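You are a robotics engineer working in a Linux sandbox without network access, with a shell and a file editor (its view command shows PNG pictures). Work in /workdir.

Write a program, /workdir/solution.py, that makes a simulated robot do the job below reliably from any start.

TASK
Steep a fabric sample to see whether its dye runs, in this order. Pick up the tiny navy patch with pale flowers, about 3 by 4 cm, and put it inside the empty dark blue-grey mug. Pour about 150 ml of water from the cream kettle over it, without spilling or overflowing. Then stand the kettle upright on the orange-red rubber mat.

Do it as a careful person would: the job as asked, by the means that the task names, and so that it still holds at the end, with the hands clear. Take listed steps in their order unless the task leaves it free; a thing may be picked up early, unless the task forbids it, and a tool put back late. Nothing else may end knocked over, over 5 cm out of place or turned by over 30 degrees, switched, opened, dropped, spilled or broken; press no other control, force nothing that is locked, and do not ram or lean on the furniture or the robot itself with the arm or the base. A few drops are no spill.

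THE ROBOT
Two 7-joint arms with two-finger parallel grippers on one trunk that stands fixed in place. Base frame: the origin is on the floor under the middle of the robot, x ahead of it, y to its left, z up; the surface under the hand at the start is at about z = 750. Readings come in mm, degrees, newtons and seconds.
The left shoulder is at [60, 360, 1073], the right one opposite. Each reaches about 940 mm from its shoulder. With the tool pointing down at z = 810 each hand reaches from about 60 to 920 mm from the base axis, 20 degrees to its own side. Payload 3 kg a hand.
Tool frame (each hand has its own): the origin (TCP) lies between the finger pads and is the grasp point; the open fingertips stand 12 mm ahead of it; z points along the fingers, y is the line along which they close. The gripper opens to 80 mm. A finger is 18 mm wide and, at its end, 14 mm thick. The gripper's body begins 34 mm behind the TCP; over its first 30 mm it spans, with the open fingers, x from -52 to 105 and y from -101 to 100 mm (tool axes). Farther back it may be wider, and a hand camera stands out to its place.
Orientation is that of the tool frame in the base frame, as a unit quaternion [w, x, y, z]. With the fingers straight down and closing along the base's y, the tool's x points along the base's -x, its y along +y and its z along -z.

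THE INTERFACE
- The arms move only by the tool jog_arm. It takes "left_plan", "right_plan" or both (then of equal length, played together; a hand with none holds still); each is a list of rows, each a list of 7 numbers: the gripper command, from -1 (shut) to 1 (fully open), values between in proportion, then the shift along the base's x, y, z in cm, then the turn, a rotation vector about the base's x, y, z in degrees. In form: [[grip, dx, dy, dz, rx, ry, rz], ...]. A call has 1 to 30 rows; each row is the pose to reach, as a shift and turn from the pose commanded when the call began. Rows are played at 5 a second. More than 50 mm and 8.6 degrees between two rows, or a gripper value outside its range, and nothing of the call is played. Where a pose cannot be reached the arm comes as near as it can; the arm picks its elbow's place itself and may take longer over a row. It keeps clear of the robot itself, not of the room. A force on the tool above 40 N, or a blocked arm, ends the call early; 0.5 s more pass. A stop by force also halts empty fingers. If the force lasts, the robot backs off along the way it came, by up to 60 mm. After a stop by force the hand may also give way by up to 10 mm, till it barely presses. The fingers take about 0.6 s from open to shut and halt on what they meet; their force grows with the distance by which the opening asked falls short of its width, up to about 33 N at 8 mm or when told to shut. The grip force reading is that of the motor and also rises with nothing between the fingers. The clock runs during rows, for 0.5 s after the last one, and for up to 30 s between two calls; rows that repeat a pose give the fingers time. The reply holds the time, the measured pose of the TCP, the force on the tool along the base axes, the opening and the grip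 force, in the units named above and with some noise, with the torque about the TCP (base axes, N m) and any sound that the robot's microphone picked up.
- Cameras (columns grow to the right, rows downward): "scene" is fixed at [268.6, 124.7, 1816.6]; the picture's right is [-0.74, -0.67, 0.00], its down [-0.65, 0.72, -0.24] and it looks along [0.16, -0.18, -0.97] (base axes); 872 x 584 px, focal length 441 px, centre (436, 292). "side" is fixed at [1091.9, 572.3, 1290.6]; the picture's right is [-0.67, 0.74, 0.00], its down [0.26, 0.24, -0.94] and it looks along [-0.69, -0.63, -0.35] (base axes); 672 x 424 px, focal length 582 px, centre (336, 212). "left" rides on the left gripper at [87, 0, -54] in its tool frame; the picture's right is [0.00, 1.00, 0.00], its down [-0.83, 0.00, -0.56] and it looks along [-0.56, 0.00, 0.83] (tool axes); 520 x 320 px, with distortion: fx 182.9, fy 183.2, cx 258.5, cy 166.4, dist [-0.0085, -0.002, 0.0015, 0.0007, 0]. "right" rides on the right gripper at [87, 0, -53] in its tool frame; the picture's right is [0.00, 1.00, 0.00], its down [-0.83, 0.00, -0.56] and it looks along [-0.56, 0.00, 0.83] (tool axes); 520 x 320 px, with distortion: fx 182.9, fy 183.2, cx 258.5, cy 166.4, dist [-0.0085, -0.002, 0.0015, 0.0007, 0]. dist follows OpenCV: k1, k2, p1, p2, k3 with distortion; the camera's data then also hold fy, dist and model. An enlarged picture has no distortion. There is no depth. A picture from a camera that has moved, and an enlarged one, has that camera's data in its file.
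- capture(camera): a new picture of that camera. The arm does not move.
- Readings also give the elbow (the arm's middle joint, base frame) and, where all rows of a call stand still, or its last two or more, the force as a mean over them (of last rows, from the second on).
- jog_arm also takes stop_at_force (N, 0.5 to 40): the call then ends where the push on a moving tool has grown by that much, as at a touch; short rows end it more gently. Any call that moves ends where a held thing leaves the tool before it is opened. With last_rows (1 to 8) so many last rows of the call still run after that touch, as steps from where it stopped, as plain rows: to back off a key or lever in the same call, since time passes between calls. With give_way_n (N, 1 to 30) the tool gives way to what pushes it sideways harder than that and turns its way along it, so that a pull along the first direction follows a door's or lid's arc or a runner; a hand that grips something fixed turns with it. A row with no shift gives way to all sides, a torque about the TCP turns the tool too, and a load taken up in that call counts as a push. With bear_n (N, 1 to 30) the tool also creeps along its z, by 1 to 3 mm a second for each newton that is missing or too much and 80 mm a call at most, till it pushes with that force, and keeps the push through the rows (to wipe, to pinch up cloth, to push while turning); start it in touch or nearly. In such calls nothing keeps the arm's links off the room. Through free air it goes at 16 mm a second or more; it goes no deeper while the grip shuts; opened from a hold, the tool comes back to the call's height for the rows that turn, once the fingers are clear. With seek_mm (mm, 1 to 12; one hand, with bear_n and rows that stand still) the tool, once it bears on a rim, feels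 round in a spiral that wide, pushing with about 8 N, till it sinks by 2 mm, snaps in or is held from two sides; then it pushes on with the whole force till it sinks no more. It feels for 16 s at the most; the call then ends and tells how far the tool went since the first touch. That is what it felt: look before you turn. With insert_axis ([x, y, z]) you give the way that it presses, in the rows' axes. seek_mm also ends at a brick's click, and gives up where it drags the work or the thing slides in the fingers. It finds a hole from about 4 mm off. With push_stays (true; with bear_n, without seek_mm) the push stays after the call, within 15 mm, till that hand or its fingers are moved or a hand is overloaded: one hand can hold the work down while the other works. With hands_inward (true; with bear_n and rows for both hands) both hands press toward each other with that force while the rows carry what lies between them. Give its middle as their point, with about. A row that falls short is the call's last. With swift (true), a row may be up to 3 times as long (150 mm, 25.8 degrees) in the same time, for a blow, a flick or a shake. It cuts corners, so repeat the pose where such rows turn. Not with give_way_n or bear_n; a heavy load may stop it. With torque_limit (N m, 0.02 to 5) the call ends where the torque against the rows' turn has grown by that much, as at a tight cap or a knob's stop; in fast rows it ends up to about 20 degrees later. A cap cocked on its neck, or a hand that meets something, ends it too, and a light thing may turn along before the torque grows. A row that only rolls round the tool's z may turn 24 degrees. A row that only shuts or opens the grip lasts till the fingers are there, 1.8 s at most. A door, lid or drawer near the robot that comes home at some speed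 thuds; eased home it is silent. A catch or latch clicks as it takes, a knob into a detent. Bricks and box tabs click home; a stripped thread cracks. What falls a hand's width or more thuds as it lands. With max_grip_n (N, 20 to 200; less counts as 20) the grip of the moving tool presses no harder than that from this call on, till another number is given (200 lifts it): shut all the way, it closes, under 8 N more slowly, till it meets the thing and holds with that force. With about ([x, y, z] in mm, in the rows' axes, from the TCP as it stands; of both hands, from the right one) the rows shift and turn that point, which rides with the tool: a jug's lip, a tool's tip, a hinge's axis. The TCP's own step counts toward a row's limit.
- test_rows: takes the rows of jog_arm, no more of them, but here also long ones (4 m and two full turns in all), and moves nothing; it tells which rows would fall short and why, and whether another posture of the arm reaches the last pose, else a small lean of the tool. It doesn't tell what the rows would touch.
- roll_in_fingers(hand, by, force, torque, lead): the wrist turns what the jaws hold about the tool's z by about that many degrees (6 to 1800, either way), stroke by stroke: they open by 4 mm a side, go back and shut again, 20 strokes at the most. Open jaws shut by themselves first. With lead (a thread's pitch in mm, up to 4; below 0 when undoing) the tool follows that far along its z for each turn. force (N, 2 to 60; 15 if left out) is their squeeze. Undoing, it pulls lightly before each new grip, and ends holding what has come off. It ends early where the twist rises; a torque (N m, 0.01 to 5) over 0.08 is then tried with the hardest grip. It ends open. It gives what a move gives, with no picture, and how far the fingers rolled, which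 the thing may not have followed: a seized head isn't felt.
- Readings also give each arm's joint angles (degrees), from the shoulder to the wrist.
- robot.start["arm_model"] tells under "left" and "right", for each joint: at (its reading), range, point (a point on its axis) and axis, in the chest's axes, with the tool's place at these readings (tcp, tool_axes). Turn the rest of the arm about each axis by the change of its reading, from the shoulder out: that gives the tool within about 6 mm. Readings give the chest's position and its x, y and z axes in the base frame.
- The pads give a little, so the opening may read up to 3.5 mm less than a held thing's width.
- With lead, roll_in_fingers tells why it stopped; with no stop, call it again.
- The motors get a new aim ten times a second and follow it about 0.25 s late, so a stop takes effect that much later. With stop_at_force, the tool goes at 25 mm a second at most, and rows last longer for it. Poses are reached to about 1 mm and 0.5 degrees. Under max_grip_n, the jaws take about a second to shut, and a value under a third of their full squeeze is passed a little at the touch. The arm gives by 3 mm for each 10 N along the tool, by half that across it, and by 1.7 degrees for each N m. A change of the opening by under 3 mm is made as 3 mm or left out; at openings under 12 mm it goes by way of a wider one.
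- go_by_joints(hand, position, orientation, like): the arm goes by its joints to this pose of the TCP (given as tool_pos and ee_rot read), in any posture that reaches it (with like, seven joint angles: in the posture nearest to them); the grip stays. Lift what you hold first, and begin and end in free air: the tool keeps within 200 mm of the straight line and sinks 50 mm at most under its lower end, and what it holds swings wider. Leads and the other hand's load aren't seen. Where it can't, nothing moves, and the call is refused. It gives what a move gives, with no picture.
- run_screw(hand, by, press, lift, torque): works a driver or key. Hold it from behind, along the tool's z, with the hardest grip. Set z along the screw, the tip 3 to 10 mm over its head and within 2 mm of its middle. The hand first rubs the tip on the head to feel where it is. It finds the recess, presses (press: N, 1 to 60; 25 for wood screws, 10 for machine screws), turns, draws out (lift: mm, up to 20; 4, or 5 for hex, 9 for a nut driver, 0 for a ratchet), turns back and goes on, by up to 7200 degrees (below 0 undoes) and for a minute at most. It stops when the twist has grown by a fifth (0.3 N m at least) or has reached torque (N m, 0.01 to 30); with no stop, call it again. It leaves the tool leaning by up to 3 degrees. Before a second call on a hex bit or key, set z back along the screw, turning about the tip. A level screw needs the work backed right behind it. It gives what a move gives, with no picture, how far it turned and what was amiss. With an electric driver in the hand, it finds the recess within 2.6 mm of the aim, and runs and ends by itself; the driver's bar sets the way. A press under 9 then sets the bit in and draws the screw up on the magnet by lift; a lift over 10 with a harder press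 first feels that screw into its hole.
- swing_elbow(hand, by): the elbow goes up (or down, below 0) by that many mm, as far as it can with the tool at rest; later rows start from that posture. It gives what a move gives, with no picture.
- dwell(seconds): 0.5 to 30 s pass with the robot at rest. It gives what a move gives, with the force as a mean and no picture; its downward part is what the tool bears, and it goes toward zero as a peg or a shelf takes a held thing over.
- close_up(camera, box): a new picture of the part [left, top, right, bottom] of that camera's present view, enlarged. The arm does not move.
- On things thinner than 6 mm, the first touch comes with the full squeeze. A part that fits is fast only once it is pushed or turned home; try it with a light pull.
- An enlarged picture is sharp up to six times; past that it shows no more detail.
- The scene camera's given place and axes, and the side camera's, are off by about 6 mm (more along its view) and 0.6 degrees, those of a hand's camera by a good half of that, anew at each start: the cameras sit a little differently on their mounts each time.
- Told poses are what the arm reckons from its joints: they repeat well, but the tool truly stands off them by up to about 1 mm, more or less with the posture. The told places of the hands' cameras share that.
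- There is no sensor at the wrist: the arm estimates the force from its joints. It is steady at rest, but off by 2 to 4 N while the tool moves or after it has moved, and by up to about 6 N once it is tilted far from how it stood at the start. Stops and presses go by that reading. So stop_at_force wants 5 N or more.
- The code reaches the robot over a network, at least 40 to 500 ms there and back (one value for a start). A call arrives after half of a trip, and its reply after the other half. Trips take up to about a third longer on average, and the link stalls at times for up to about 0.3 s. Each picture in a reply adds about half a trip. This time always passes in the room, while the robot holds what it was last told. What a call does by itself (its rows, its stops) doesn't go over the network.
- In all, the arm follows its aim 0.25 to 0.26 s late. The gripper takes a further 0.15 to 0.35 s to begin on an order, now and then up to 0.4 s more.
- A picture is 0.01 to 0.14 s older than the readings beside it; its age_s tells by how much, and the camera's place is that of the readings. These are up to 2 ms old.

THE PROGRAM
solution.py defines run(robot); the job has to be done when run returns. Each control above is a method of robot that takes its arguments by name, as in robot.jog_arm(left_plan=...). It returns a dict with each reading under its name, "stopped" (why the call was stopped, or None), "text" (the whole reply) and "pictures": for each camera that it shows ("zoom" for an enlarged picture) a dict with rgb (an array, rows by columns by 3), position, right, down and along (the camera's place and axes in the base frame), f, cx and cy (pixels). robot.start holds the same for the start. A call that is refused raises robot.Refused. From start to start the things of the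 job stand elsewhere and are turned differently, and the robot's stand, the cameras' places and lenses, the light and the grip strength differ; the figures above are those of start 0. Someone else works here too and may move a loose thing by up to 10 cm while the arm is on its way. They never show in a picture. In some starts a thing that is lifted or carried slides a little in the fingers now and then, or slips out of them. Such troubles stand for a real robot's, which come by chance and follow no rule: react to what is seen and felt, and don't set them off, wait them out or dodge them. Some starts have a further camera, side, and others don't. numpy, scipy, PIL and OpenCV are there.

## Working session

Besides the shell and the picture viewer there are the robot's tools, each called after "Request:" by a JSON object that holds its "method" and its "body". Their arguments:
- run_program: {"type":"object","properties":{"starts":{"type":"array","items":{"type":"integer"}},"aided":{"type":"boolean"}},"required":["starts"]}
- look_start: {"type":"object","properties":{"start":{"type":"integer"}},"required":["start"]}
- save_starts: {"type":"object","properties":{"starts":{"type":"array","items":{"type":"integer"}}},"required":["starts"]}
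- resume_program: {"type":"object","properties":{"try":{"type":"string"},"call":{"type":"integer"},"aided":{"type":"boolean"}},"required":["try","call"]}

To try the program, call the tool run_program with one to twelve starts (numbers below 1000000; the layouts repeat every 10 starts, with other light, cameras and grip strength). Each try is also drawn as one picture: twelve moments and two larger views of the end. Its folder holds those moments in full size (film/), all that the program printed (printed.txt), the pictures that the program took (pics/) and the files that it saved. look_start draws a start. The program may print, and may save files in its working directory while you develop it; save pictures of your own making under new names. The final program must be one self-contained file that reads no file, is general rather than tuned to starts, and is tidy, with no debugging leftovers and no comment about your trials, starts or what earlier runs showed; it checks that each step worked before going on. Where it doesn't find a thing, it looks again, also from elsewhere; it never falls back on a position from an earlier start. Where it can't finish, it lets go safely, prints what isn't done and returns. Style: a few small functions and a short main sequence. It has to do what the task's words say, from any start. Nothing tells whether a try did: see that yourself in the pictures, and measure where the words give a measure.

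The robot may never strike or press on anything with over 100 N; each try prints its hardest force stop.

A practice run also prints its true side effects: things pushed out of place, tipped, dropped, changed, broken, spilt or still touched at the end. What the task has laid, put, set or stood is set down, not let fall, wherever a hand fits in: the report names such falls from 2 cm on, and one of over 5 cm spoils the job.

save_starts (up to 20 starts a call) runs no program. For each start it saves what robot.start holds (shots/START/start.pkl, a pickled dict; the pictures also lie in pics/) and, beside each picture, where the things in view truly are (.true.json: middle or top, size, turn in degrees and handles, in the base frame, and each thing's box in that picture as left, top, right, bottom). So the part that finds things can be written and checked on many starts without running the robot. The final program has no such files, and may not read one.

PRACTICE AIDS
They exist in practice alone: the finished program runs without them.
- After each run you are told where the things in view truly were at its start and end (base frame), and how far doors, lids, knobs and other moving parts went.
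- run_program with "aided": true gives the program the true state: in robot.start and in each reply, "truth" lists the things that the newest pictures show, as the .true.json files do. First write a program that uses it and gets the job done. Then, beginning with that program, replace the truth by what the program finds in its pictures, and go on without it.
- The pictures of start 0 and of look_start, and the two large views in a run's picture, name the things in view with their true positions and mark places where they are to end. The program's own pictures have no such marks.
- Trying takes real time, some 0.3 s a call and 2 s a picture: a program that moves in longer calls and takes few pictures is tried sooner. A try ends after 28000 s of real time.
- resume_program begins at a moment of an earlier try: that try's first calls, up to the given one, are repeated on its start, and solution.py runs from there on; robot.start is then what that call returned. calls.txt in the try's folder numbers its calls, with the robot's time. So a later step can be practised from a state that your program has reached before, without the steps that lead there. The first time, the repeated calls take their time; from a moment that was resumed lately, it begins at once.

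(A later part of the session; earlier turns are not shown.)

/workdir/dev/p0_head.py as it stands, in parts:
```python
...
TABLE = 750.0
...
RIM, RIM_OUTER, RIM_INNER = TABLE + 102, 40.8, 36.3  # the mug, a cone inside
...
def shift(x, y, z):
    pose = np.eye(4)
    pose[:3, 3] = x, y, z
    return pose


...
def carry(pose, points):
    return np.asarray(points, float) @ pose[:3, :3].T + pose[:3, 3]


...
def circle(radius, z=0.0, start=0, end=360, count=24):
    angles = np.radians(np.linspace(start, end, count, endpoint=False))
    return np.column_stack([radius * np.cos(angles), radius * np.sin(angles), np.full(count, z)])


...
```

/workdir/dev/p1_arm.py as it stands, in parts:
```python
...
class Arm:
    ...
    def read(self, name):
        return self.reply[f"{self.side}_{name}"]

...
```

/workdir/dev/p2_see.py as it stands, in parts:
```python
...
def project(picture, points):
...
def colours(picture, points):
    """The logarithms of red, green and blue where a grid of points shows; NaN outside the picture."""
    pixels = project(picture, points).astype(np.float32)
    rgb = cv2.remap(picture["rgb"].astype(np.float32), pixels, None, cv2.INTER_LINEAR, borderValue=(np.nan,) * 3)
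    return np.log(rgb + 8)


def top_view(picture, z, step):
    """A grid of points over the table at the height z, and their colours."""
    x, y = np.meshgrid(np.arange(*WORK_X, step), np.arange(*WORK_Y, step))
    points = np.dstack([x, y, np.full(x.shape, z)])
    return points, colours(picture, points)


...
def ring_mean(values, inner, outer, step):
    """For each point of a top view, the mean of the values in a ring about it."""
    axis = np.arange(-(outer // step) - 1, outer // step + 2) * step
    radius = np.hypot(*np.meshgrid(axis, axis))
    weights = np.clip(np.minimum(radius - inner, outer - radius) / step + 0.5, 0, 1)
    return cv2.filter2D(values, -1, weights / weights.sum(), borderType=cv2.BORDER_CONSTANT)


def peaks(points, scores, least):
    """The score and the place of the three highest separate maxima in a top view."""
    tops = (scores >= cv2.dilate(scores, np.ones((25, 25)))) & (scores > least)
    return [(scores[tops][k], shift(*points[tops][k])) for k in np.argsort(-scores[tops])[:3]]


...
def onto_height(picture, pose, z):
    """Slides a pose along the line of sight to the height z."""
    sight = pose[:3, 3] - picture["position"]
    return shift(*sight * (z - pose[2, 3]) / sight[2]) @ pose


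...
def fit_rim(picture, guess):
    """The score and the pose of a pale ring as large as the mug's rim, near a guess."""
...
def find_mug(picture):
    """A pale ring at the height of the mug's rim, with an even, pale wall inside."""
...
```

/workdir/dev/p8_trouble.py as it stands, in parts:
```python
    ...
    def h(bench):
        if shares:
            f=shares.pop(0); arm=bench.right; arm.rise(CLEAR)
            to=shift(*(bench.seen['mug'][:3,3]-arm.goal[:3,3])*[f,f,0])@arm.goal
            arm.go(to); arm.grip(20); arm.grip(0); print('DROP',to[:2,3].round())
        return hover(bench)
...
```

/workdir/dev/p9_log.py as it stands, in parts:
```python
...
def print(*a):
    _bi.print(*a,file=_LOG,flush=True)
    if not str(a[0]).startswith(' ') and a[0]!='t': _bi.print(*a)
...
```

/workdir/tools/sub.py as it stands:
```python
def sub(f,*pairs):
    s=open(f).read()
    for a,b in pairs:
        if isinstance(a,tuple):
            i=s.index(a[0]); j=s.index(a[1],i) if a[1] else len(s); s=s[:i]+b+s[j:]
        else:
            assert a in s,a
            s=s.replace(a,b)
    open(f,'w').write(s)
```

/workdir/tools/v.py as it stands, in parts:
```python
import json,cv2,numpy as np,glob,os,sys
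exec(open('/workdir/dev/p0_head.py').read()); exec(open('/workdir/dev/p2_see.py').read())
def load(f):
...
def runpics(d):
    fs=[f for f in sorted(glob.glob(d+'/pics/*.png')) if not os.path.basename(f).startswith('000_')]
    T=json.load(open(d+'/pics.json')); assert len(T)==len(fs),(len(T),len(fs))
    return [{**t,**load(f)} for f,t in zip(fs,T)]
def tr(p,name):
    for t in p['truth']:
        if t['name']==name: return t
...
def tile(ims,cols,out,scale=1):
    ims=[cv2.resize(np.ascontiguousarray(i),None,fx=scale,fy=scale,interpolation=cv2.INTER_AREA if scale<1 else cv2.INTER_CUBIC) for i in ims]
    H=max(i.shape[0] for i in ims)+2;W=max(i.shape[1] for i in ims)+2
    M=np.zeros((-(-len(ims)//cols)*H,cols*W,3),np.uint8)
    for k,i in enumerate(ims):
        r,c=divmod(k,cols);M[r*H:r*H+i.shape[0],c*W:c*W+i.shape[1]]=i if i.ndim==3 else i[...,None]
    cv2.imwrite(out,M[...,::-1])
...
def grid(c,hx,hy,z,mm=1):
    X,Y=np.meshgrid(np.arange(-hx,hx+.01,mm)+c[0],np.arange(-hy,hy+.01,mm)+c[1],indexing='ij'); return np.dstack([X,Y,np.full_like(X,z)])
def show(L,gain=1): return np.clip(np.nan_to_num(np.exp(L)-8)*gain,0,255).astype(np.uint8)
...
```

Request:
{"method": "run_program", "body": {"starts": [20,21,26,27,23,25], "aided": true}}

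```text
start 20: the program ran to its end; ended at 588 s after 420 calls; force stops 0; side effects: none; picture: runs/013_start20/film.png
truly, at the start (base frame, mm): navy floral patch middle [519.0, -230.0, 753.0], its own corners [[530.0, -249.0, 752.0], [510.0, -248.0, 751.0], [507.0, -234.0, 754.0], [527.0, -248.0, 753.0]], 63% lying open; grey mug middle [787.0, -143.0, 801.0], turned -80.0 degrees; kettle middle [390.0, 260.0, 848.0], turned 120.0 degrees; iron rest top [370.0, -60.0, 756.0], turned -90.0 degrees; kettle lid middle [404.0, 236.0, 949.0], turned to -0.0 degrees (shut 0.0, open 82.0); glue brush middle [764.0, 141.0, 828.0], turned -148.0 degrees; black pen middle [756.0, 134.0, 821.0], turned -146.0 degrees; thick grey marker middle [772.0, 149.0, 818.0], turned -146.0 degrees; white fabric pen middle [783.0, 163.0, 818.0], turned -146.0 degrees; glue brush middle [794.0, 119.0, 828.0], turned -146.0 degrees; black pen middle [767.0, 115.0, 814.0], turned -146.0 degrees; pen cup middle [783.0, 136.0, 820.0], turned -160.0 degrees; grey marker middle [789.0, 141.0, 819.0], turned -146.0 degrees; white fineliner middle [794.0, 159.0, 813.0], turned -147.0 degrees; grey brush pen middle [789.0, 110.0, 816.0], turned -146.0 degrees; green felt pen middle [806.0, 122.0, 817.0], turned -146.0 degrees
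truly, at the end (base frame, mm): navy floral patch middle [519.0, -230.0, 753.0], its own corners [[530.0, -249.0, 752.0], [510.0, -248.0, 751.0], [507.0, -234.0, 754.0], [527.0, -248.0, 753.0]], 63% lying open; grey mug middle [787.0, -143.0, 801.0], turned -80.0 degrees; kettle middle [426.0, 226.0, 848.0], turned -82.0 degrees; iron rest top [370.0, -60.0, 756.0], turned -90.0 degrees; kettle lid middle [422.0, 254.0, 949.0], turned to -0.0 degrees (shut 0.0, open 82.0)
truly, parts that move: kettle lid turns from 0 (shut) to 82 (open) degrees: -0 at the start, -0 to -0 on the way, -0 at the end; kettle switch turns from 0 (shut) to 14 (open) degrees: -0 at the start, -0 to -0 on the way, 0 at the end
layout 0
FOOL patch 1 (-40, 80)
put_patch_in_mug: the patch is no longer where it was
FOOL mug 2 (-60, -70)
FOOL kettle 1 (70, -60)
FOOL mat 1 (30, -80)
stand_kettle_on_mat: the mat is no longer where it was
stand_kettle_on_mat: the mat was not found
stand_kettle_on_mat: the mat was not found
stand_kettle_on_mat: the mat was not found
stand_kettle_on_mat: the mat was not found
stand_kettle_on_mat: the mat was not found
Not done: stand kettle on mat
settled 157 71

start 21: the program ran to its end; ended at 302 s after 223 calls; force stops 0; side effects: mug far was pushed out of place; picture: runs/013_start21/film.png
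truly, at the start (base frame, mm): navy floral patch middle [519.0, -280.0, 753.0], its own corners [[530.0, -299.0, 752.0], [510.0, -298.0, 751.0], [507.0, -284.0, 754.0], [527.0, -298.0, 753.0]], 63% lying open; grey mug middle [787.0, -193.0, 801.0], turned -80.0 degrees; kettle middle [420.0, 191.0, 848.0], turned -105.0 degrees; iron rest top [370.0, -110.0, 756.0], turned -90.0 degrees; kettle lid middle [428.0, 218.0, 949.0], turned to -0.0 degrees (shut 0.0, open 82.0); kettle switch middle [320.0, 194.0, 772.0], turned to -0.0 degrees (shut 0.0, open 14.0); silicone iron rest middle [370.0, -110.0, 753.0], turned -90.0 degrees; blue mountain fabric middle [697.0, -277.0, 755.0], its own corners [[766.0, -351.0, 751.0], [661.0, -380.0, 751.0], [630.0, -204.0, 760.0], [768.0, -344.0, 760.0]], 28% lying open; orange floral fabric middle [644.0, -85.0, 765.0], its own corners [[707.0, -151.0, 761.0], [629.0, -163.0, 763.0], [605.0, -77.0, 764.0], [706.0, -150.0, 763.0]], 58% lying open; sheet of paper middle [644.0, -70.0, 750.0], its own corners [[778.0, 40.0, 750.0], [490.0, 11.0, 750.0], [509.0, -180.0, 750.0], [797.0, -151.0, 750.0]], 100% lying open; black pen middle [756.0, 84.0, 821.0], turned -146.0 degrees
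truly, at the end (base frame, mm): navy floral patch middle [799.0, -270.0, 775.0], its own corners [[804.0, -263.0, 757.0], [795.0, -266.0, 757.0], [794.0, -269.0, 770.0], [804.0, -273.0, 757.0]], 16% lying open; grey mug middle [814.0, -288.0, 801.0], turned -81.0 degrees; kettle middle [383.0, -138.0, 854.0], turned -66.0 degrees; iron rest top [370.0, -110.0, 756.0], turned -90.0 degrees
truly, parts that move: kettle lid turns from 0 (shut) to 82 (open) degrees: -0 at the start, -0 to -0 on the way, -0 at the end; kettle switch turns from 0 (shut) to 14 (open) degrees: -0 at the start, -0 to -0 on the way, 0 at the end
layout 1
SCRAMBLED (40, -90)
DROP [ 518. -280.]
put_patch_in_mug: the patch is not in the mug
Done.
settled 159 74

start 26: the program ran to its end; ended at 267 s after 172 calls; force stops 0; side effects: none; picture: runs/013_start26/film.png
truly, at the start (base frame, mm): navy floral patch middle [520.0, -180.0, 753.0], its own corners [[530.0, -199.0, 752.0], [510.0, -198.0, 751.0], [507.0, -183.0, 754.0], [527.0, -198.0, 753.0]], 63% lying open; grey mug middle [787.0, -93.0, 801.0], turned -80.0 degrees; kettle middle [432.0, 338.0, 848.0], turned -101.0 degrees; iron rest top [370.0, -10.0, 756.0], turned -90.0 degrees; kettle lid middle [438.0, 366.0, 949.0], turned to -0.0 degrees (shut 0.0, open 82.0); glue brush middle [764.0, 192.0, 828.0], turned -148.0 degrees; black pen middle [756.0, 184.0, 821.0], turned -146.0 degrees; kettle switch middle [333.0, 333.0, 772.0], turned to -0.0 degrees (shut 0.0, open 14.0); thick grey marker middle [772.0, 199.0, 818.0], turned -146.0 degrees; white fabric pen middle [783.0, 214.0, 818.0], turned -146.0 degrees; black pen middle [767.0, 165.0, 814.0], turned -146.0 degrees; pen cup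 middle [783.0, 186.0, 820.0], turned -160.0 degrees; grey marker middle [788.0, 191.0, 819.0], turned -146.0 degrees; glue brush middle [794.0, 169.0, 828.0], turned -146.0 degrees; white fineliner middle [794.0, 209.0, 813.0], turned -147.0 degrees; grey brush pen middle [789.0, 160.0, 816.0], turned -146.0 degrees
truly, at the end (base frame, mm): navy floral patch middle [520.0, -180.0, 753.0], its own corners [[530.0, -199.0, 752.0], [510.0, -198.0, 751.0], [507.0, -183.0, 754.0], [527.0, -198.0, 753.0]], 63% lying open; grey mug middle [787.0, -93.0, 801.0], turned -80.0 degrees; kettle middle [387.0, -30.0, 854.0], turned -66.0 degrees; iron rest top [370.0, -10.0, 756.0], turned -90.0 degrees
truly, parts that move: kettle lid turns from 0 (shut) to 82 (open) degrees: -0 at the start, -0 to -0 on the way, -0 at the end; kettle switch turns from 0 (shut) to 14 (open) degrees: -0 at the start, -0 to -0 on the way, 0 at the end
layout 6
FOOL mug 1 (20, 90)
FOOL kettle 1 (-20, 90)
pour_water: the kettle is no longer where it was
FOOL kettle 2 (0, -40)
pour_water: the kettle is no longer where it was
FOOL mug 4 (-30, 90)
pour_water: the mug is no longer where it was
Done.
settled 157 70

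start 27: the program ran to its end; ended at 298 s after 179 calls; force stops 7, the hardest at 49 N; side effects: mug far was pushed out of place; picture: runs/013_start27/film.png
truly, at the start (base frame, mm): navy floral patch middle [520.0, -180.0, 753.0], its own corners [[530.0, -199.0, 752.0], [510.0, -198.0, 751.0], [507.0, -184.0, 754.0], [527.0, -198.0, 753.0]], 63% lying open; grey mug middle [787.0, -93.0, 801.0], turned -80.0 degrees; kettle middle [426.0, 308.0, 848.0], turned -114.0 degrees; iron rest top [370.0, -10.0, 756.0], turned -90.0 degrees; kettle lid middle [438.0, 333.0, 949.0], turned to -0.0 degrees (shut 0.0, open 82.0); glue brush middle [764.0, 191.0, 828.0], turned -148.0 degrees; black pen middle [756.0, 184.0, 821.0], turned -146.0 degrees; thick grey marker middle [772.0, 199.0, 818.0], turned -146.0 degrees; white fabric pen middle [783.0, 213.0, 818.0], turned -146.0 degrees; black pen middle [767.0, 165.0, 814.0], turned -146.0 degrees; pen cup middle [783.0, 186.0, 820.0], turned -160.0 degrees; grey marker middle [789.0, 191.0, 819.0], turned -146.0 degrees; glue brush middle [794.0, 169.0, 828.0], turned -146.0 degrees; white fineliner middle [794.0, 209.0, 813.0], turned -147.0 degrees; grey brush pen middle [789.0, 160.0, 816.0], turned -146.0 degrees; black pen middle [809.0, 193.0, 815.0], turned -146.0 degrees
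truly, at the end (base frame, mm): navy floral patch middle [624.0, -118.0, 759.0], its own corners [[638.0, -133.0, 756.0], [629.0, -136.0, 754.0], [621.0, -124.0, 755.0], [631.0, -135.0, 766.0]], 38% lying open; grey mug middle [776.0, 2.0, 801.0], turned -80.0 degrees; kettle middle [425.0, 310.0, 848.0], turned -103.0 degrees; iron rest top [370.0, -10.0, 756.0], turned -90.0 degrees; kettle lid middle [432.0, 337.0, 949.0], turned to -0.0 degrees (shut 0.0, open 82.0)
truly, parts that move: kettle lid turns from 0 (shut) to 82 (open) degrees: -0 at the start, -0 to -0 on the way, -0 at the end; kettle switch turns from 0 (shut) to 14 (open) degrees: -0 at the start, -0 to -0 on the way, 0 at the end
layout 7
SCRAMBLED (0, 100)
DROP [ 583. -130.]
put_patch_in_mug: the patch is not in the mug
put_patch_in_mug: stopped (left hand): the force on the tool passed its limit at 40 N (the readings are from after the stop); the commanded pose is now the measured one
put_patch_in_mug: stopped (left hand): the force on the tool passed its limit at 40 N (the readings are from after the stop); the commanded pose is now the measured one
put_patch_in_mug: stopped (left hand): the force on the tool passed its limit at 40 N (the readings are from after the stop); the commanded pose is now the measured one
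put_patch_in_mug: stopped (left hand): the force on the tool passed its limit at 49 N (the readings are from after the stop); the commanded pose is now the measured one
put_patch_in_mug: stopped (left hand): the force on the tool passed its limit at 45 N (the readings are from after the stop); the commanded pose is now the measured one
put_patch_in_mug: the patch was not found
Not done: put patch in mug, pour water, stand kettle on mat
settled

start 23: the program ran to its end; ended at 375 s after 192 calls; force stops 0; side effects: none; picture: runs/013_start23/film.png
truly, at the start (base frame, mm): navy floral patch middle [520.0, -230.0, 753.0], its own corners [[530.0, -249.0, 752.0], [510.0, -248.0, 751.0], [507.0, -233.0, 754.0], [527.0, -248.0, 753.0]], 63% lying open; grey mug middle [787.0, -143.0, 801.0], turned -80.0 degrees; kettle middle [376.0, 339.0, 848.0], turned 180.0 degrees; iron rest top [370.0, -60.0, 756.0], turned -90.0 degrees; kettle lid middle [404.0, 338.0, 949.0], turned to -0.0 degrees (shut 0.0, open 82.0); glue brush middle [764.0, 142.0, 828.0], turned -148.0 degrees; black pen middle [756.0, 134.0, 821.0], turned -146.0 degrees; black pen middle [767.0, 115.0, 814.0], turned -146.0 degrees; thick grey marker middle [772.0, 149.0, 818.0], turned -146.0 degrees; pen cup middle [783.0, 136.0, 820.0], turned -160.0 degrees; glue brush middle [794.0, 119.0, 828.0], turned -146.0 degrees; white fabric pen middle [783.0, 164.0, 818.0], turned -146.0 degrees; grey marker middle [788.0, 141.0, 819.0], turned -146.0 degrees; grey brush pen middle [789.0, 110.0, 816.0], turned -146.0 degrees; orange floral fabric middle [644.0, -35.0, 765.0], its own corners [[707.0, -100.0, 761.0], [629.0, -113.0, 763.0], [605.0, -27.0, 764.0],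 [706.0, -100.0, 763.0]], 58% lying open; white fineliner middle [794.0, 159.0, 813.0], turned -147.0 degrees
truly, at the end (base frame, mm): navy floral patch middle [679.0, -172.0, 770.0], its own corners [[691.0, -187.0, 765.0], [684.0, -185.0, 758.0], [677.0, -174.0, 764.0], [680.0, -191.0, 770.0]], 40% lying open; grey mug middle [787.0, -143.0, 801.0], turned -80.0 degrees; kettle middle [376.0, 339.0, 848.0], turned 180.0 degrees; iron rest top [370.0, -60.0, 756.0], turned -90.0 degrees; kettle lid middle [404.0, 338.0, 949.0], turned to -0.0 degrees (shut 0.0, open 82.0); kettle switch middle [352.0, 436.0, 772.0], turned to -0.0 degrees (shut 0.0, open 14.0)
truly, parts that move: kettle lid turns from 0 (shut) to 82 (open) degrees: -0 at the start, -0 to -0 on the way, -0 at the end; kettle switch turns from 0 (shut) to 14 (open) degrees: -0 at the start, -0 to -0 on the way, -0 at the end
layout 3
DROP [ 678. -168.]
put_patch_in_mug: the patch is not in the mug
put_patch_in_mug: the patch was not found
put_patch_in_mug: the patch was not found
put_patch_in_mug: the patch was not found
put_patch_in_mug: the patch was not found
put_patch_in_mug: the patch was not found
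put_patch_in_mug: the patch was not found
Not done: put patch in mug, pour water, stand kettle on mat
settled

start 25: the program ran to its end; ended at 910 s after 582 calls; force stops 0; side effects: mug far was pushed out of place; picture: runs/013_start25/film.png
truly, at the start (base frame, mm): navy floral patch middle [519.0, -230.0, 753.0], its own corners [[530.0, -249.0, 752.0], [510.0, -248.0, 751.0], [507.0, -234.0, 754.0], [527.0, -248.0, 753.0]], 63% lying open; grey mug middle [787.0, -143.0, 801.0], turned -80.0 degrees; kettle middle [373.0, 355.0, 848.0], turned -178.0 degrees; iron rest top [370.0, -60.0, 756.0], turned -90.0 degrees; kettle lid middle [401.0, 355.0, 949.0], turned to -0.0 degrees (shut 0.0, open 82.0); blue mountain fabric middle [697.0, -227.0, 755.0], its own corners [[766.0, -301.0, 751.0], [661.0, -330.0, 751.0], [630.0, -154.0, 760.0], [768.0, -294.0, 760.0]], 28% lying open; orange floral fabric middle [644.0, -35.0, 765.0], its own corners [[707.0, -101.0, 761.0], [629.0, -113.0, 763.0], [605.0, -27.0, 764.0], [706.0, -100.0, 763.0]], 58% lying open; glue brush middle [764.0, 141.0, 828.0], turned -148.0 degrees; black pen middle [756.0, 134.0, 821.0], turned -146.0 degrees; red floral fabric middle [682.0, -40.0, 761.0], its own corners [[743.0, -111.0, 763.0], [648.0, -130.0, 759.0], [617.0, 35.0, 766.0], [743.0, -106.0, 765.0]], 56% lying open; thick grey marker middle [772.0, 149.0, 818.0], turned -146.0 degrees; white fabric pen middle [783.0, 163.0, 818.0], turned -146.0 degrees; glue brush middle [794.0, 119.0, 828.0], turned -146.0 degrees; pen cup middle [783.0, 136.0, 820.0], turned -160.0 degrees; crimson fabric middle [684.0, -36.0, 755.0], its own corners [[612.0, 51.0, 751.0], [637.0, -126.0, 751.0],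 [640.0, -133.0, 758.0], [616.0, 44.0, 759.0]], 30% lying open; grey marker middle [789.0, 141.0, 819.0], turned -146.0 degrees
truly, at the end (base frame, mm): navy floral patch middle [515.0, -243.0, 760.0], its own corners [[499.0, -233.0, 753.0], [505.0, -231.0, 751.0], [515.0, -237.0, 757.0], [506.0, -226.0, 765.0]], 39% lying open; grey mug middle [857.0, -151.0, 801.0], turned -81.0 degrees; kettle middle [373.0, 355.0, 848.0], turned -178.0 degrees; iron rest top [370.0, -60.0, 756.0], turned -90.0 degrees; kettle lid middle [401.0, 355.0, 949.0], turned to -0.0 degrees (shut 0.0, open 82.0); kettle switch middle [345.0, 450.0, 772.0], turned to -0.0 degrees (shut 0.0, open 14.0)
truly, parts that move: kettle lid turns from 0 (shut) to 82 (open) degrees: -0 at the start, -0 to -0 on the way, -0 at the end; kettle switch turns from 0 (shut) to 14 (open) degrees: -0 at the start, -0 to -0 on the way, -0 at the end
layout 5
SCRAMBLED (95, 0)
put_patch_in_mug: the mug does not stay in its place
put_patch_in_mug: the mug does not stay in its place
put_patch_in_mug: the mug does not stay in its place
put_patch_in_mug: the mug does not stay in its place
put_patch_in_mug: the mug does not stay in its place
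put_patch_in_mug: the mug does not stay in its place
put_patch_in_mug: the mug does not stay in its place
Not done: put patch in mug, pour water, stand kettle on mat
settled
```

```bash
cd /workdir && grep -n "FIND mat\|stand_kettle_on_mat>locate\|mat>.*look\|^stand" runs/013_start20/log.txt | cut -c1-190 | sed -n 1,30p; echo; grep -n -B6 -m1 "passed its limit" runs/013_start27/log.txt | cut -c1-230; echo; grep -n "hover_over_mug" -A1 runs/013_start25/log.txt | head -24 | cut -c1-200
```

```text
8:   FIND mat [0.99] ([374.0, -49.0], 180) err [4.0, 11.0]
213:151 pic 56 left stand_kettle_on_mat>locate>locate>look None
214:   FIND mat [0.99] ([375.0, -57.0], 180) err [5.0, 3.0]
219:stand_kettle_on_mat: the mat is no longer where it was
229:164 pic 58 left stand_kettle_on_mat>take_kettle>face_kettle>locate>locate>look None
248:179 pic 62 left stand_kettle_on_mat>locate>locate>look None
249:   FIND mat [] None err None
251:181 pic 63 scene stand_kettle_on_mat>locate>locate>guesses>survey None
252:   FIND mat [] None err None
258:187 pic 64 left stand_kettle_on_mat>locate>locate>guesses>look None
259:   FIND mat [] None err None
261:189 pic 65 left stand_kettle_on_mat>locate>locate>guesses>look None
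262:   FIND mat [] None err None
264:191 pic 66 left stand_kettle_on_mat>locate>locate>guesses>look None
265:   FIND mat [] None err None
279:205 pic 67 left stand_kettle_on_mat>locate>locate>guesses>look None
280:   FIND mat [] None err None
282:207 pic 68 left stand_kettle_on_mat>locate>locate>guesses>look None
283:   FIND mat [0.62] ([389.0, -53.0], 180) err [19.0, 7.0]
285:209 pic 69 left stand_kettle_on_mat>locate>locate>look None
286:   FIND mat [] None err None
287:stand_kettle_on_mat: the mat was not found
296:218 pic 70 left stand_kettle_on_mat>take_kettle>face_kettle>locate>locate>look None
314:232 pic 74 scene stand_kettle_on_mat>locate>locate>guesses>survey None
315:   FIND mat [] None err None
321:238 pic 75 left stand_kettle_on_mat>locate>locate>guesses>look None
322:   FIND mat [0.9] ([361.0, -57.0], 180) err [-9.0, 3.0]
324:240 pic 76 left stand_kettle_on_mat>locate>locate>look None
325:   FIND mat [] None err None
327:242 pic 77 left stand_kettle_on_mat>locate>locate>guesses>look None

83-61 pic 13 right put_patch_in_mug>pick_patch>locate>guesses>look None
84-   FIND patch [0.0, 0.0, 0.0] None err None
85-62 121.3 locate>guesses>look>use>park>travel>swing r [380, -540, 1200] F [2, -2, 1] w 38.0 q [-29, -35, 0, 133, 0, 82, -29]
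86-63 124.0 locate>guesses>look>look_down>travel>swing l [364, 257, 1115] F [0, -2, 3] w 80.0 q [38, -47, -5, 156, -30, 72, -86]
87-64 pic 14 left put_patch_in_mug>pick_patch>locate>guesses>look None
88-   FIND patch [0.88, 0.04, 0.0] ([456.0, 263.0], 170) err [-168.3, 381.2]
89:65 127.1 pick_patch>locate>look>look_down>travel>swing l [421, 228, 950] F [0, -1, 0] w 80.0 q [22, -18, 5, 160, -42, 39, -72] stops so far: 1, the hardest at 40 N stopped (left hand): the force on the tool passed its limit at 

58:39 94.2 put_patch_in_mug>drop_in_mug>hover_over_mug>travel>rise r [517, -230, 1050] F [0, 0, 0] w 3.0 q [14, -11, 2, 134, 0, 57, -74]
59-40 go_by_joints REFUSED it found no way there; nothing moved
--
61:42 98.2 put_patch_in_mug>drop_in_mug>hover_over_mug>travel>swing r [852, -135, 1050] F [0, 0, 1] w 2.9 q [15, 54, 2, 42, -2, 72, -99]
62:43 test put_patch_in_mug>drop_in_mug>hover_over_mug>travel every row is in reach
63:44 100.0 put_patch_in_mug>drop_in_mug>hover_over_mug>travel r [852, -134, 922] F [2, 1, 2] w 2.9 q [15, 56, 2, 57, -2, 55, -99]
64:45 pic 10 right put_patch_in_mug>drop_in_mug>hover_over_mug None
65-   FIND mug [0.2, 0.14, 0.1] None err None
66:46 102.7 hover_over_mug>locate>look>look_down>travel>swing r [812, -95, 997] F [1, -1, 2] w 2.9 q [35, 48, -18, 64, -11, 60, -107]
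67:47 pic 11 right put_patch_in_mug>drop_in_mug>hover_over_mug>locate>look None
68-   FIND mug [0.82, 0.12, 0.08] ([853.0, -134.0], 0) err [-1.2, -0.2]
--
70:49 105.3 put_patch_in_mug>drop_in_mug>hover_over_mug>travel>swing r [853, -134, 923] F [1, 0, 0] w 2.9 q [15, 56, 1, 56, -1, 55, -99]
71:50 pic 12 right put_patch_in_mug>drop_in_mug>hover_over_mug None
72-   FIND mug [0.22, 0.12, 0.1] None err None
73:51 107.6 hover_over_mug>locate>look>look_down>travel>swing r [813, -95, 997] F [0, -1, 0] w 2.9 q [35, 48, -18, 63, -11, 61, -107]
74:52 pic 13 right put_patch_in_mug>drop_in_mug>hover_over_mug>locate>look None
75-   FIND mug [0.13, 0.07, 0.06] None err None
--
78:55 pic 14 scene put_patch_in_mug>drop_in_mug>hover_over_mug>locate>guesses>survey None
79-   FIND mug [0.95, 0.15, 0.09] ([841.0, -142.0], 0) err [-13.4, -8.1]
80:56 117.4 hover_over_mug>locate>look>look_down>travel>swing r [801, -103, 1050] F [1, 1, 1] w 2.9 q [37, 43, -21, 65, -10, 64, -109]
81:57 test drop_in_mug>hover_over_mug>locate>look>look_down>travel every row is in reach
82:58 118.7 drop_in_mug>hover_over_mug>locate>look>look_down>travel r [800, -103, 997] F [0, 0, 2] w 2.9 q [37, 45, -20, 70, -11, 58, -107]
```

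```bash
cd /workdir && cat > /tmp/a.py <<'E'
exec(open('/workdir/tools/v.py').read())
A=runpics('/workdir/runs/013_start20'); B=runpics('/workdir/runs/013_start27'); C=runpics('/workdir/runs/013_start25'); D=runpics('/workdir/runs/013_start23')
def crop(p,pt,h=(260,160)):
    c=project(p,pt).astype(int); x=np.clip(c[0]-h[0],0,p['rgb'].shape[1]-2*h[0]); y=np.clip(c[1]-h[1],0,p['rgb'].shape[0]-2*h[1]); return p['rgb'][y:y+2*h[1],x:x+2*h[0]]
ims=[A[62]['rgb'],crop(A[63],[370,0,750]),A[69]['rgb'],B[14]['rgb'],C[10]['rgb'],C[13]['rgb'],B[10]['rgb'],D[8]['rgb'],D[10]['rgb']]
print([ (i,p['who'][-30:],p['cam']) for i,p in enumerate(B[:14])][6:]); print([ (i,p['who'][-30:],p['cam']) for i,p in enumerate(D[:14])][6:])
tile(ims,3,'view/m.png',0.9)
E
python /tmp/a.py
```

```text
Traceback (most recent call last):
  File "/tmp/a.py", line 2, in <module>
    A=runpics('/workdir/runs/013_start20'); B=runpics('/workdir/runs/013_start27'); C=runpics('/workdir/runs/013_start25'); D=runpics('/workdir/runs/013_start23')
                                              ~~~~~~~^^^^^^^^^^^^^^^^^^^^^^^^^^^^^
  File "<string>", line 9, in runpics
AssertionError: (45, 47)
```

View /workdir/view/m.png

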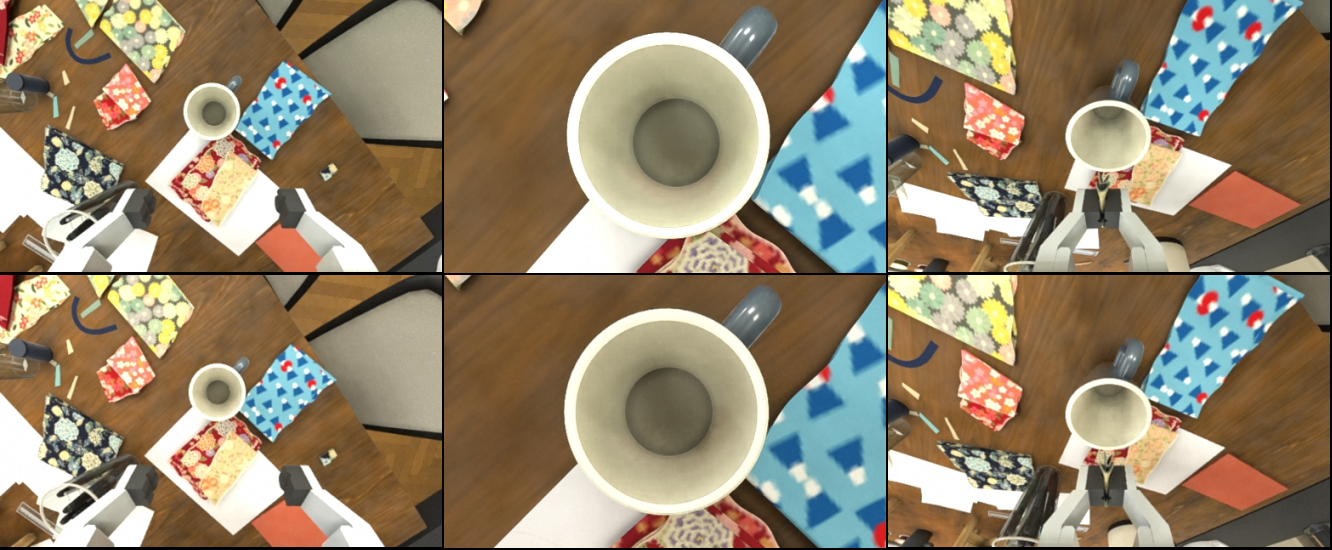

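```bash
cd /workdir && sed -i "s/; assert len(T)==len(fs),(len(T),len(fs))/; fs=fs[len(fs)-len(T):]/" tools/v.py && python /tmp/a.py
```

```text
[(6, 'n_mug>patch_in_mug>locate>look', 'right'), (7, 'put_patch_in_mug>patch_in_mug', 'right'), (8, 'n_mug>patch_in_mug>locate>look', 'right'), (9, 'put_patch_in_mug>patch_in_mug', 'right'), (10, '_in_mug>pick_patch>locate>look', 'right'), (11, 'ck_patch>locate>guesses>survey', 'scene'), (12, 'pick_patch>locate>guesses>look', 'right'), (13, 'pick_patch>locate>guesses>look', 'right')]
[(6, 'n_mug>patch_in_mug>locate>look', 'right'), (7, 'put_patch_in_mug>patch_in_mug', 'right'), (8, 'n_mug>patch_in_mug>locate>look', 'right'), (9, 'put_patch_in_mug>patch_in_mug', 'right'), (10, '_in_mug>pick_patch>locate>look', 'right'), (11, 'ck_patch>locate>guesses>survey', 'scene'), (12, 'pick_patch>locate>guesses>look', 'right'), (13, 'pick_patch>locate>guesses>look', 'right')]
```

View /workdir/view/m.png

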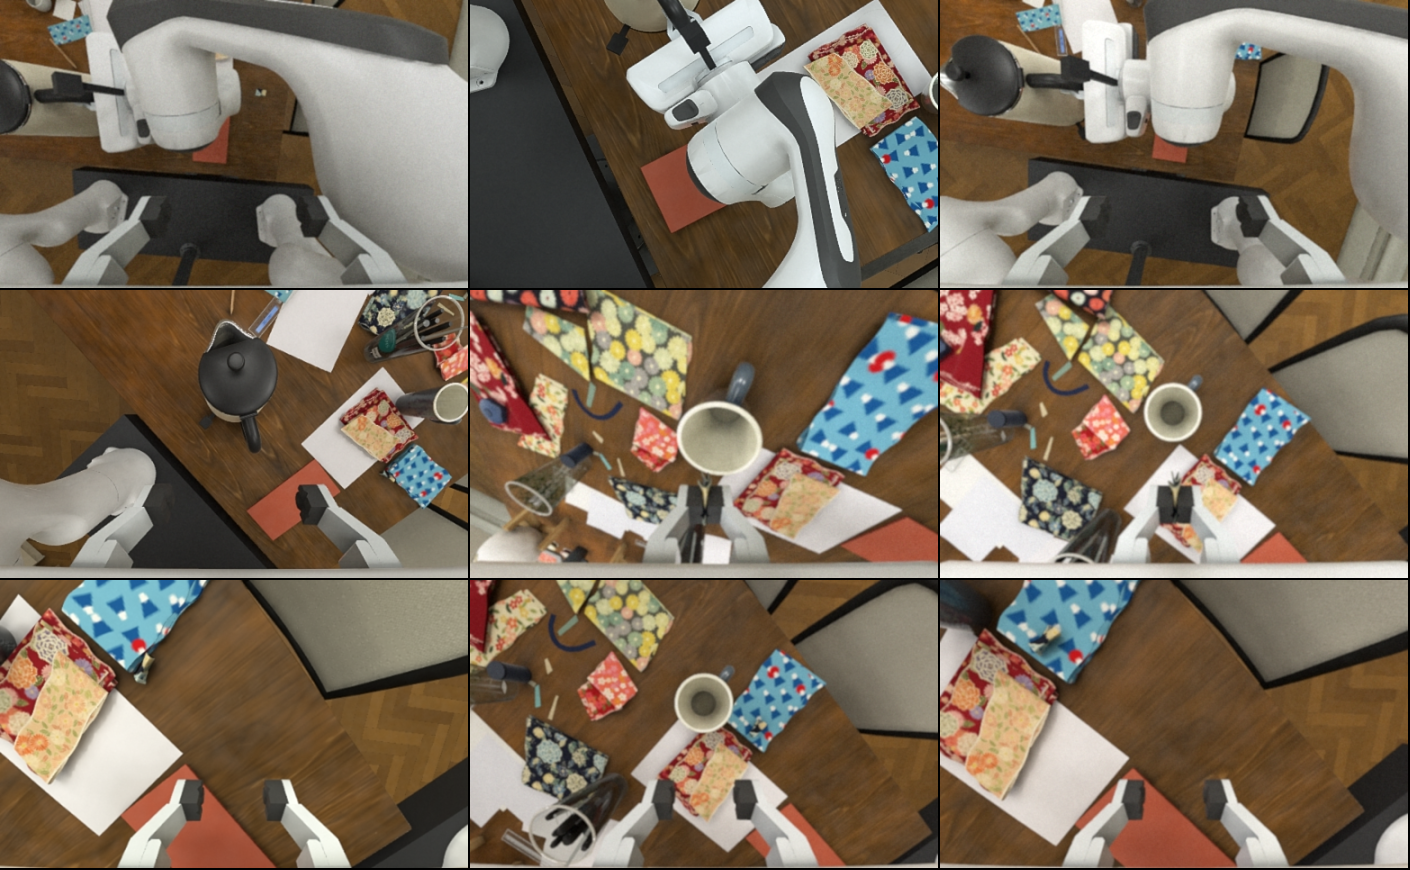

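```bash
cd /workdir && cat > /tmp/a.py <<'E'
exec(open('/workdir/tools/v.py').read())
C=runpics('/workdir/runs/013_start25')
P=[C[10],C[11],C[13]]
for d in ('012_start40','012_start43','012_start48','011_start37'):
    P+=[p for p in runpics('/workdir/runs/'+d) if 'zoom' not in p['file'] and (p['who'].endswith(('watch_mug','over_mug','drop_in_mug')) or p['cam']=='scene' or 'in_mug>locate>look' in p['who'])][:4]
for p in P:
    points, seen = top_view(p, RIM, 1.5)
    light = np.nan_to_num(seen.min(-1), nan=np.log(100))
    rim, wall, beyond = (ring_mean(light, r - 2, r + 2, 1.5) for r in (38.5, 31.5, 45.5))
    sc=np.minimum(rim - wall, (rim - beyond) / 2)
    tops = (sc >= cv2.dilate(sc, np.ones((25, 25)))) & (sc > 0)
    print(p['file'][19:],[(round(float(sc[tops][k]),2),*points[tops][k][:2].round().astype(int).tolist()) for k in np.argsort(-sc[tops])[:5]])
E
python /tmp/a.py
```

```text
tart25/pics/076_right [(0.22, 938, -103), (0.22, 938, 180), (0.15, 938, -43), (0.13, 936, -232), (0.13, 938, -4)]
tart25/pics/078_right [(0.2, 938, 82), (0.16, 938, -208), (0.13, 852, -134), (0.13, 740, -164), (0.13, 938, 270)]
tart25/pics/084_right [(0.21, 938, 82), (0.14, 938, -206), (0.13, 936, 299), (0.13, 936, -61), (0.13, 742, -164)]
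tart40/pics/003_scene [(0.56, 785, -130), (0.27, 938, -42), (0.25, 938, 180), (0.22, 804, -480), (0.2, 938, 440)]
tart40/pics/008_right [(0.38, 785, -126), (0.22, 938, 101), (0.16, 744, -19), (0.16, 938, 282), (0.14, 938, -58)]
tart40/pics/034_right [(0.37, 785, -127), (0.27, 938, -97), (0.26, 938, 16), (0.19, 936, 209), (0.17, 936, -73)]
tart40/pics/048_right [(0.45, 785, -126), (0.22, 940, 102), (0.19, 791, 180), (0.15, 626, -85), (0.15, 680, -181)]
tart43/pics/004_scene [(0.66, 782, -128), (0.2, 888, -481), (0.18, 706, -210), (0.18, 210, 538), (0.17, 936, -259)]
tart43/pics/009_right [(0.4, 786, -126), (0.23, 940, 92), (0.2, 938, -58), (0.14, 746, -24), (0.14, 610, -108)]
tart43/pics/036_right [(0.43, 788, -127), (0.27, 936, -100), (0.21, 936, 6), (0.14, 936, 308), (0.14, 935, -26)]
tart43/pics/051_right [(0.46, 786, -126), (0.22, 940, 92), (0.16, 938, -58), (0.13, 794, 168), (0.13, 682, -182)]
tart48/pics/003_scene [(0.6, 784, -116), (0.28, 938, 449), (0.25, 940, -32), (0.24, 940, 188), (0.2, 935, 124)]
tart48/pics/008_right [(0.42, 785, -128), (0.22, 940, 101), (0.17, 748, 83), (0.16, 744, -19), (0.15, 938, -55)]
tart48/pics/034_right [(0.42, 784, -127), (0.25, 936, -100), (0.2, 936, 10), (0.2, 938, 323), (0.16, 936, -74)]
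tart48/pics/048_right [(0.44, 785, -128), (0.22, 940, 98), (0.18, 773, 176), (0.15, 938, -58), (0.14, 680, -184)]
tart37/pics/003_scene [(0.58, 785, -82), (0.24, 938, 486), (0.2, 936, 108), (0.2, 672, 578), (0.19, 938, 227)]
tart37/pics/008_right [(0.35, 786, -78), (0.23, 938, 144), (0.17, 746, 28), (0.16, 938, 302), (0.15, 592, -76)]
tart37/pics/033_right [(0.45, 785, -78), (0.24, 938, -49), (0.23, 938, 58), (0.21, 938, 26), (0.17, 936, 244)]
tart37/pics/048_right [(0.41, 786, -78), (0.23, 938, 146), (0.16, 792, 224), (0.16, 938, 306), (0.15, 724, 208)]
```

```bash
cd /workdir && cat > /tmp/a.py <<'E'
exec(open('/workdir/tools/v.py').read())
C=runpics('/workdir/runs/013_start25'); A=runpics('/workdir/runs/012_start40')
np.set_printoptions(linewidth=200)
print('r',np.arange(28,50,1.5))
for p,g in ((C[10],(853,-134)),(C[11],(853,-134)),(C[13],(853,-134)),(A[1],(785,-126))):
    s,f=fit_rim(p,shift(*g,RIM)); h=onto_height(p,f,RIM)
    L=colours(p,carry(h,np.array([circle(r,count=90) for r in np.arange(28,50,1.5)]))).min(-1).mean(1)
    print(round(s,2),f[:3,3].round(1),(np.exp(L)-8).round())
E
python /tmp/a.py
```

```text
r [28.  29.5 31.  32.5 34.  35.5 37.  38.5 40.  41.5 43.  44.5 46.  47.5 49. ]
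0.77 [ 853.5 -130.7  844.4] [129. 131. 133. 141. 183. 217. 215. 155.  85.  74.  75.  76.  77.  77.  76.]
0.82 [ 853.2 -134.5  844. ] [139. 144. 148. 154. 178. 216. 230. 197. 124.  66.  52.  54.  57.  60.  62.]
0.82 [ 853.3 -134.5  843.9] [139. 143. 147. 153. 177. 214. 228. 194. 123.  66.  52.  52.  56.  59.  62.]
0.85 [ 785.2 -126.1  858. ] [146. 150. 155. 159. 162. 166. 206. 247. 250. 216. 108.  76.  78.  79.  80.]
```

```bash
cd /workdir && cat > /tmp/a.py <<'E'
exec(open('/workdir/tools/v.py').read())
C=runpics('/workdir/runs/013_start25')
P=[C[10],C[11],C[13]]
for d in ('012_start40','012_start43','012_start48','011_start37','011_start35','011_start30'):
    P+=[p for p in runpics('/workdir/runs/'+d) if 'zoom' not in p['file'] and (p['who'].endswith(('watch_mug','over_mug','drop_in_mug')) or p['cam']=='scene' or 'in_mug>locate>look' in p['who'])][:3]
def a0(light):
    rim, wall, beyond = (ring_mean(light, r - 2, r + 2, 1.5) for r in (38.5, 31.5, 45.5)); return np.minimum(rim - wall, (rim - beyond) / 2)
def a1(light):
    rim, wall, beyond = (ring_mean(light, *r, 1.5) for r in ((35,41),(24,31),(44,50))); return np.minimum(rim - wall, (rim - beyond) / 2)
def a2(light):
    out=[]
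    for c in (36,38.5,41):
        rim, wall, beyond = (ring_mean(light, c+r - 2, c+r + 2, 1.5) for r in (0,-7,7)); out.append(np.minimum(rim - wall, (rim - beyond) / 2))
    return np.max(out,0)
for name,f in (('a0',a0),('a1',a1),('a2',a2)):
    res=[]
    for p in P:
        g=(853,-134) if 'start25' in p['file'] else find_mug(p)[:2,3]
        for dz in (-4,0,4):
            points, seen = top_view(p, RIM+dz, 1.5)
            sc=f(np.nan_to_num(seen.min(-1)-np.log(100)))
            near=np.hypot(points[...,0]-g[0],points[...,1]-g[1])<15
            t=sc[near].max(); tops = (sc >= cv2.dilate(sc, np.ones((25, 25)))) & ~near
            res.append((t,sc[tops].max(),(sc[tops]>t).sum()))
    r=np.array(res); print(name,'true min',np.sort(r[:,0])[:5].round(2),'rival max',r[:,1].max().round(2),'ranks',np.sort(r[:,2])[-6:])
E
python /tmp/a.py
```

```text
a0 true min [0.04 0.04 0.05 0.09 0.12] rival max 0.2 ranks [ 0.  3.  3. 32. 62. 70.]
a1 true min [0.05 0.08 0.09 0.17 0.21] rival max 0.23 ranks [ 0.  0.  0. 17. 21. 32.]
a2 true min [0.33 0.34 0.34 0.35 0.35] rival max 0.25 ranks [0. 0. 0. 0. 0. 0.]
```

```bash
cd /workdir && cat > /tmp/e.py <<'E'
exec(open('/workdir/tools/sub.py').read())
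sub('dev/p2_see.py',
 (("    light = np.nan_to_num(seen.min","    leeway"),'''    light = np.nan_to_num(seen.min(-1) - np.log(100))
    wall, rim, beyond = ([ring_mean(light, r + d - 2, r + d + 2, 1.5) for d in (-2.5, 0, 2.5)] for r in (31, 38.5, 46))
    rings = np.minimum(np.subtract(rim, wall), np.subtract(rim, beyond) / 2).max(axis=0)
    fits = [fit_rim(picture, guess) for _, guess in peaks(points, rings, 0.1)]
'''))
E
python /tmp/e.py; cat > /tmp/a.py <<'E'
exec(open('/workdir/tools/v.py').read())
ims=[]
def crop(p,c):
    L=colours(p,grid(c,60,60,TABLE+6,0.6)[::-1,::-1].copy()); return show(L,1.2)
for d,idx in (('013_start27',(3,4,10,11,12)),('013_start23',(3,4,10,11,12)),('013_start21',(3,4,10,11,12))):
    P=runpics('/workdir/runs/'+d)
    for i in idx:
        p=P[i]; t=tr(p,'navy floral patch'); 
        c=t['centre'] if t else c
        print(d,i,p['cam'],p['who'][-25:],t and t['centre'])
        ims.append(crop(p,c))
tile(ims,5,'view/m.png',1.3)
E
python /tmp/a.py
```

```text
013_start27 3 right ug>pick_patch>locate>look [520.0, -180.0, 753.0]
013_start27 4 right t_patch_in_mug>pick_patch [520.0, -180.0, 753.0]
013_start27 10 right ug>pick_patch>locate>look [624.0, -118.0, 759.0]
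013_start27 11 scene tch>locate>guesses>survey [624.0, -118.0, 759.0]
013_start27 12 right patch>locate>guesses>look [624.0, -118.0, 759.0]
013_start23 3 right ug>pick_patch>locate>look [520.0, -230.0, 753.0]
013_start23 4 right t_patch_in_mug>pick_patch [520.0, -230.0, 753.0]
013_start23 10 right ug>pick_patch>locate>look [679.0, -172.0, 770.0]
013_start23 11 scene tch>locate>guesses>survey [679.0, -172.0, 770.0]
013_start23 12 right patch>locate>guesses>look [679.0, -172.0, 770.0]
013_start21 3 right ug>pick_patch>locate>look [519.0, -280.0, 753.0]
013_start21 4 right t_patch_in_mug>pick_patch [519.0, -280.0, 753.0]
013_start21 10 right ug>pick_patch>locate>look [572.0, -256.0, 758.0]
013_start21 11 right ug>pick_patch>locate>look [572.0, -256.0, 758.0]
013_start21 12 right t_patch_in_mug>pick_patch [572.0, -256.0, 758.0]
```

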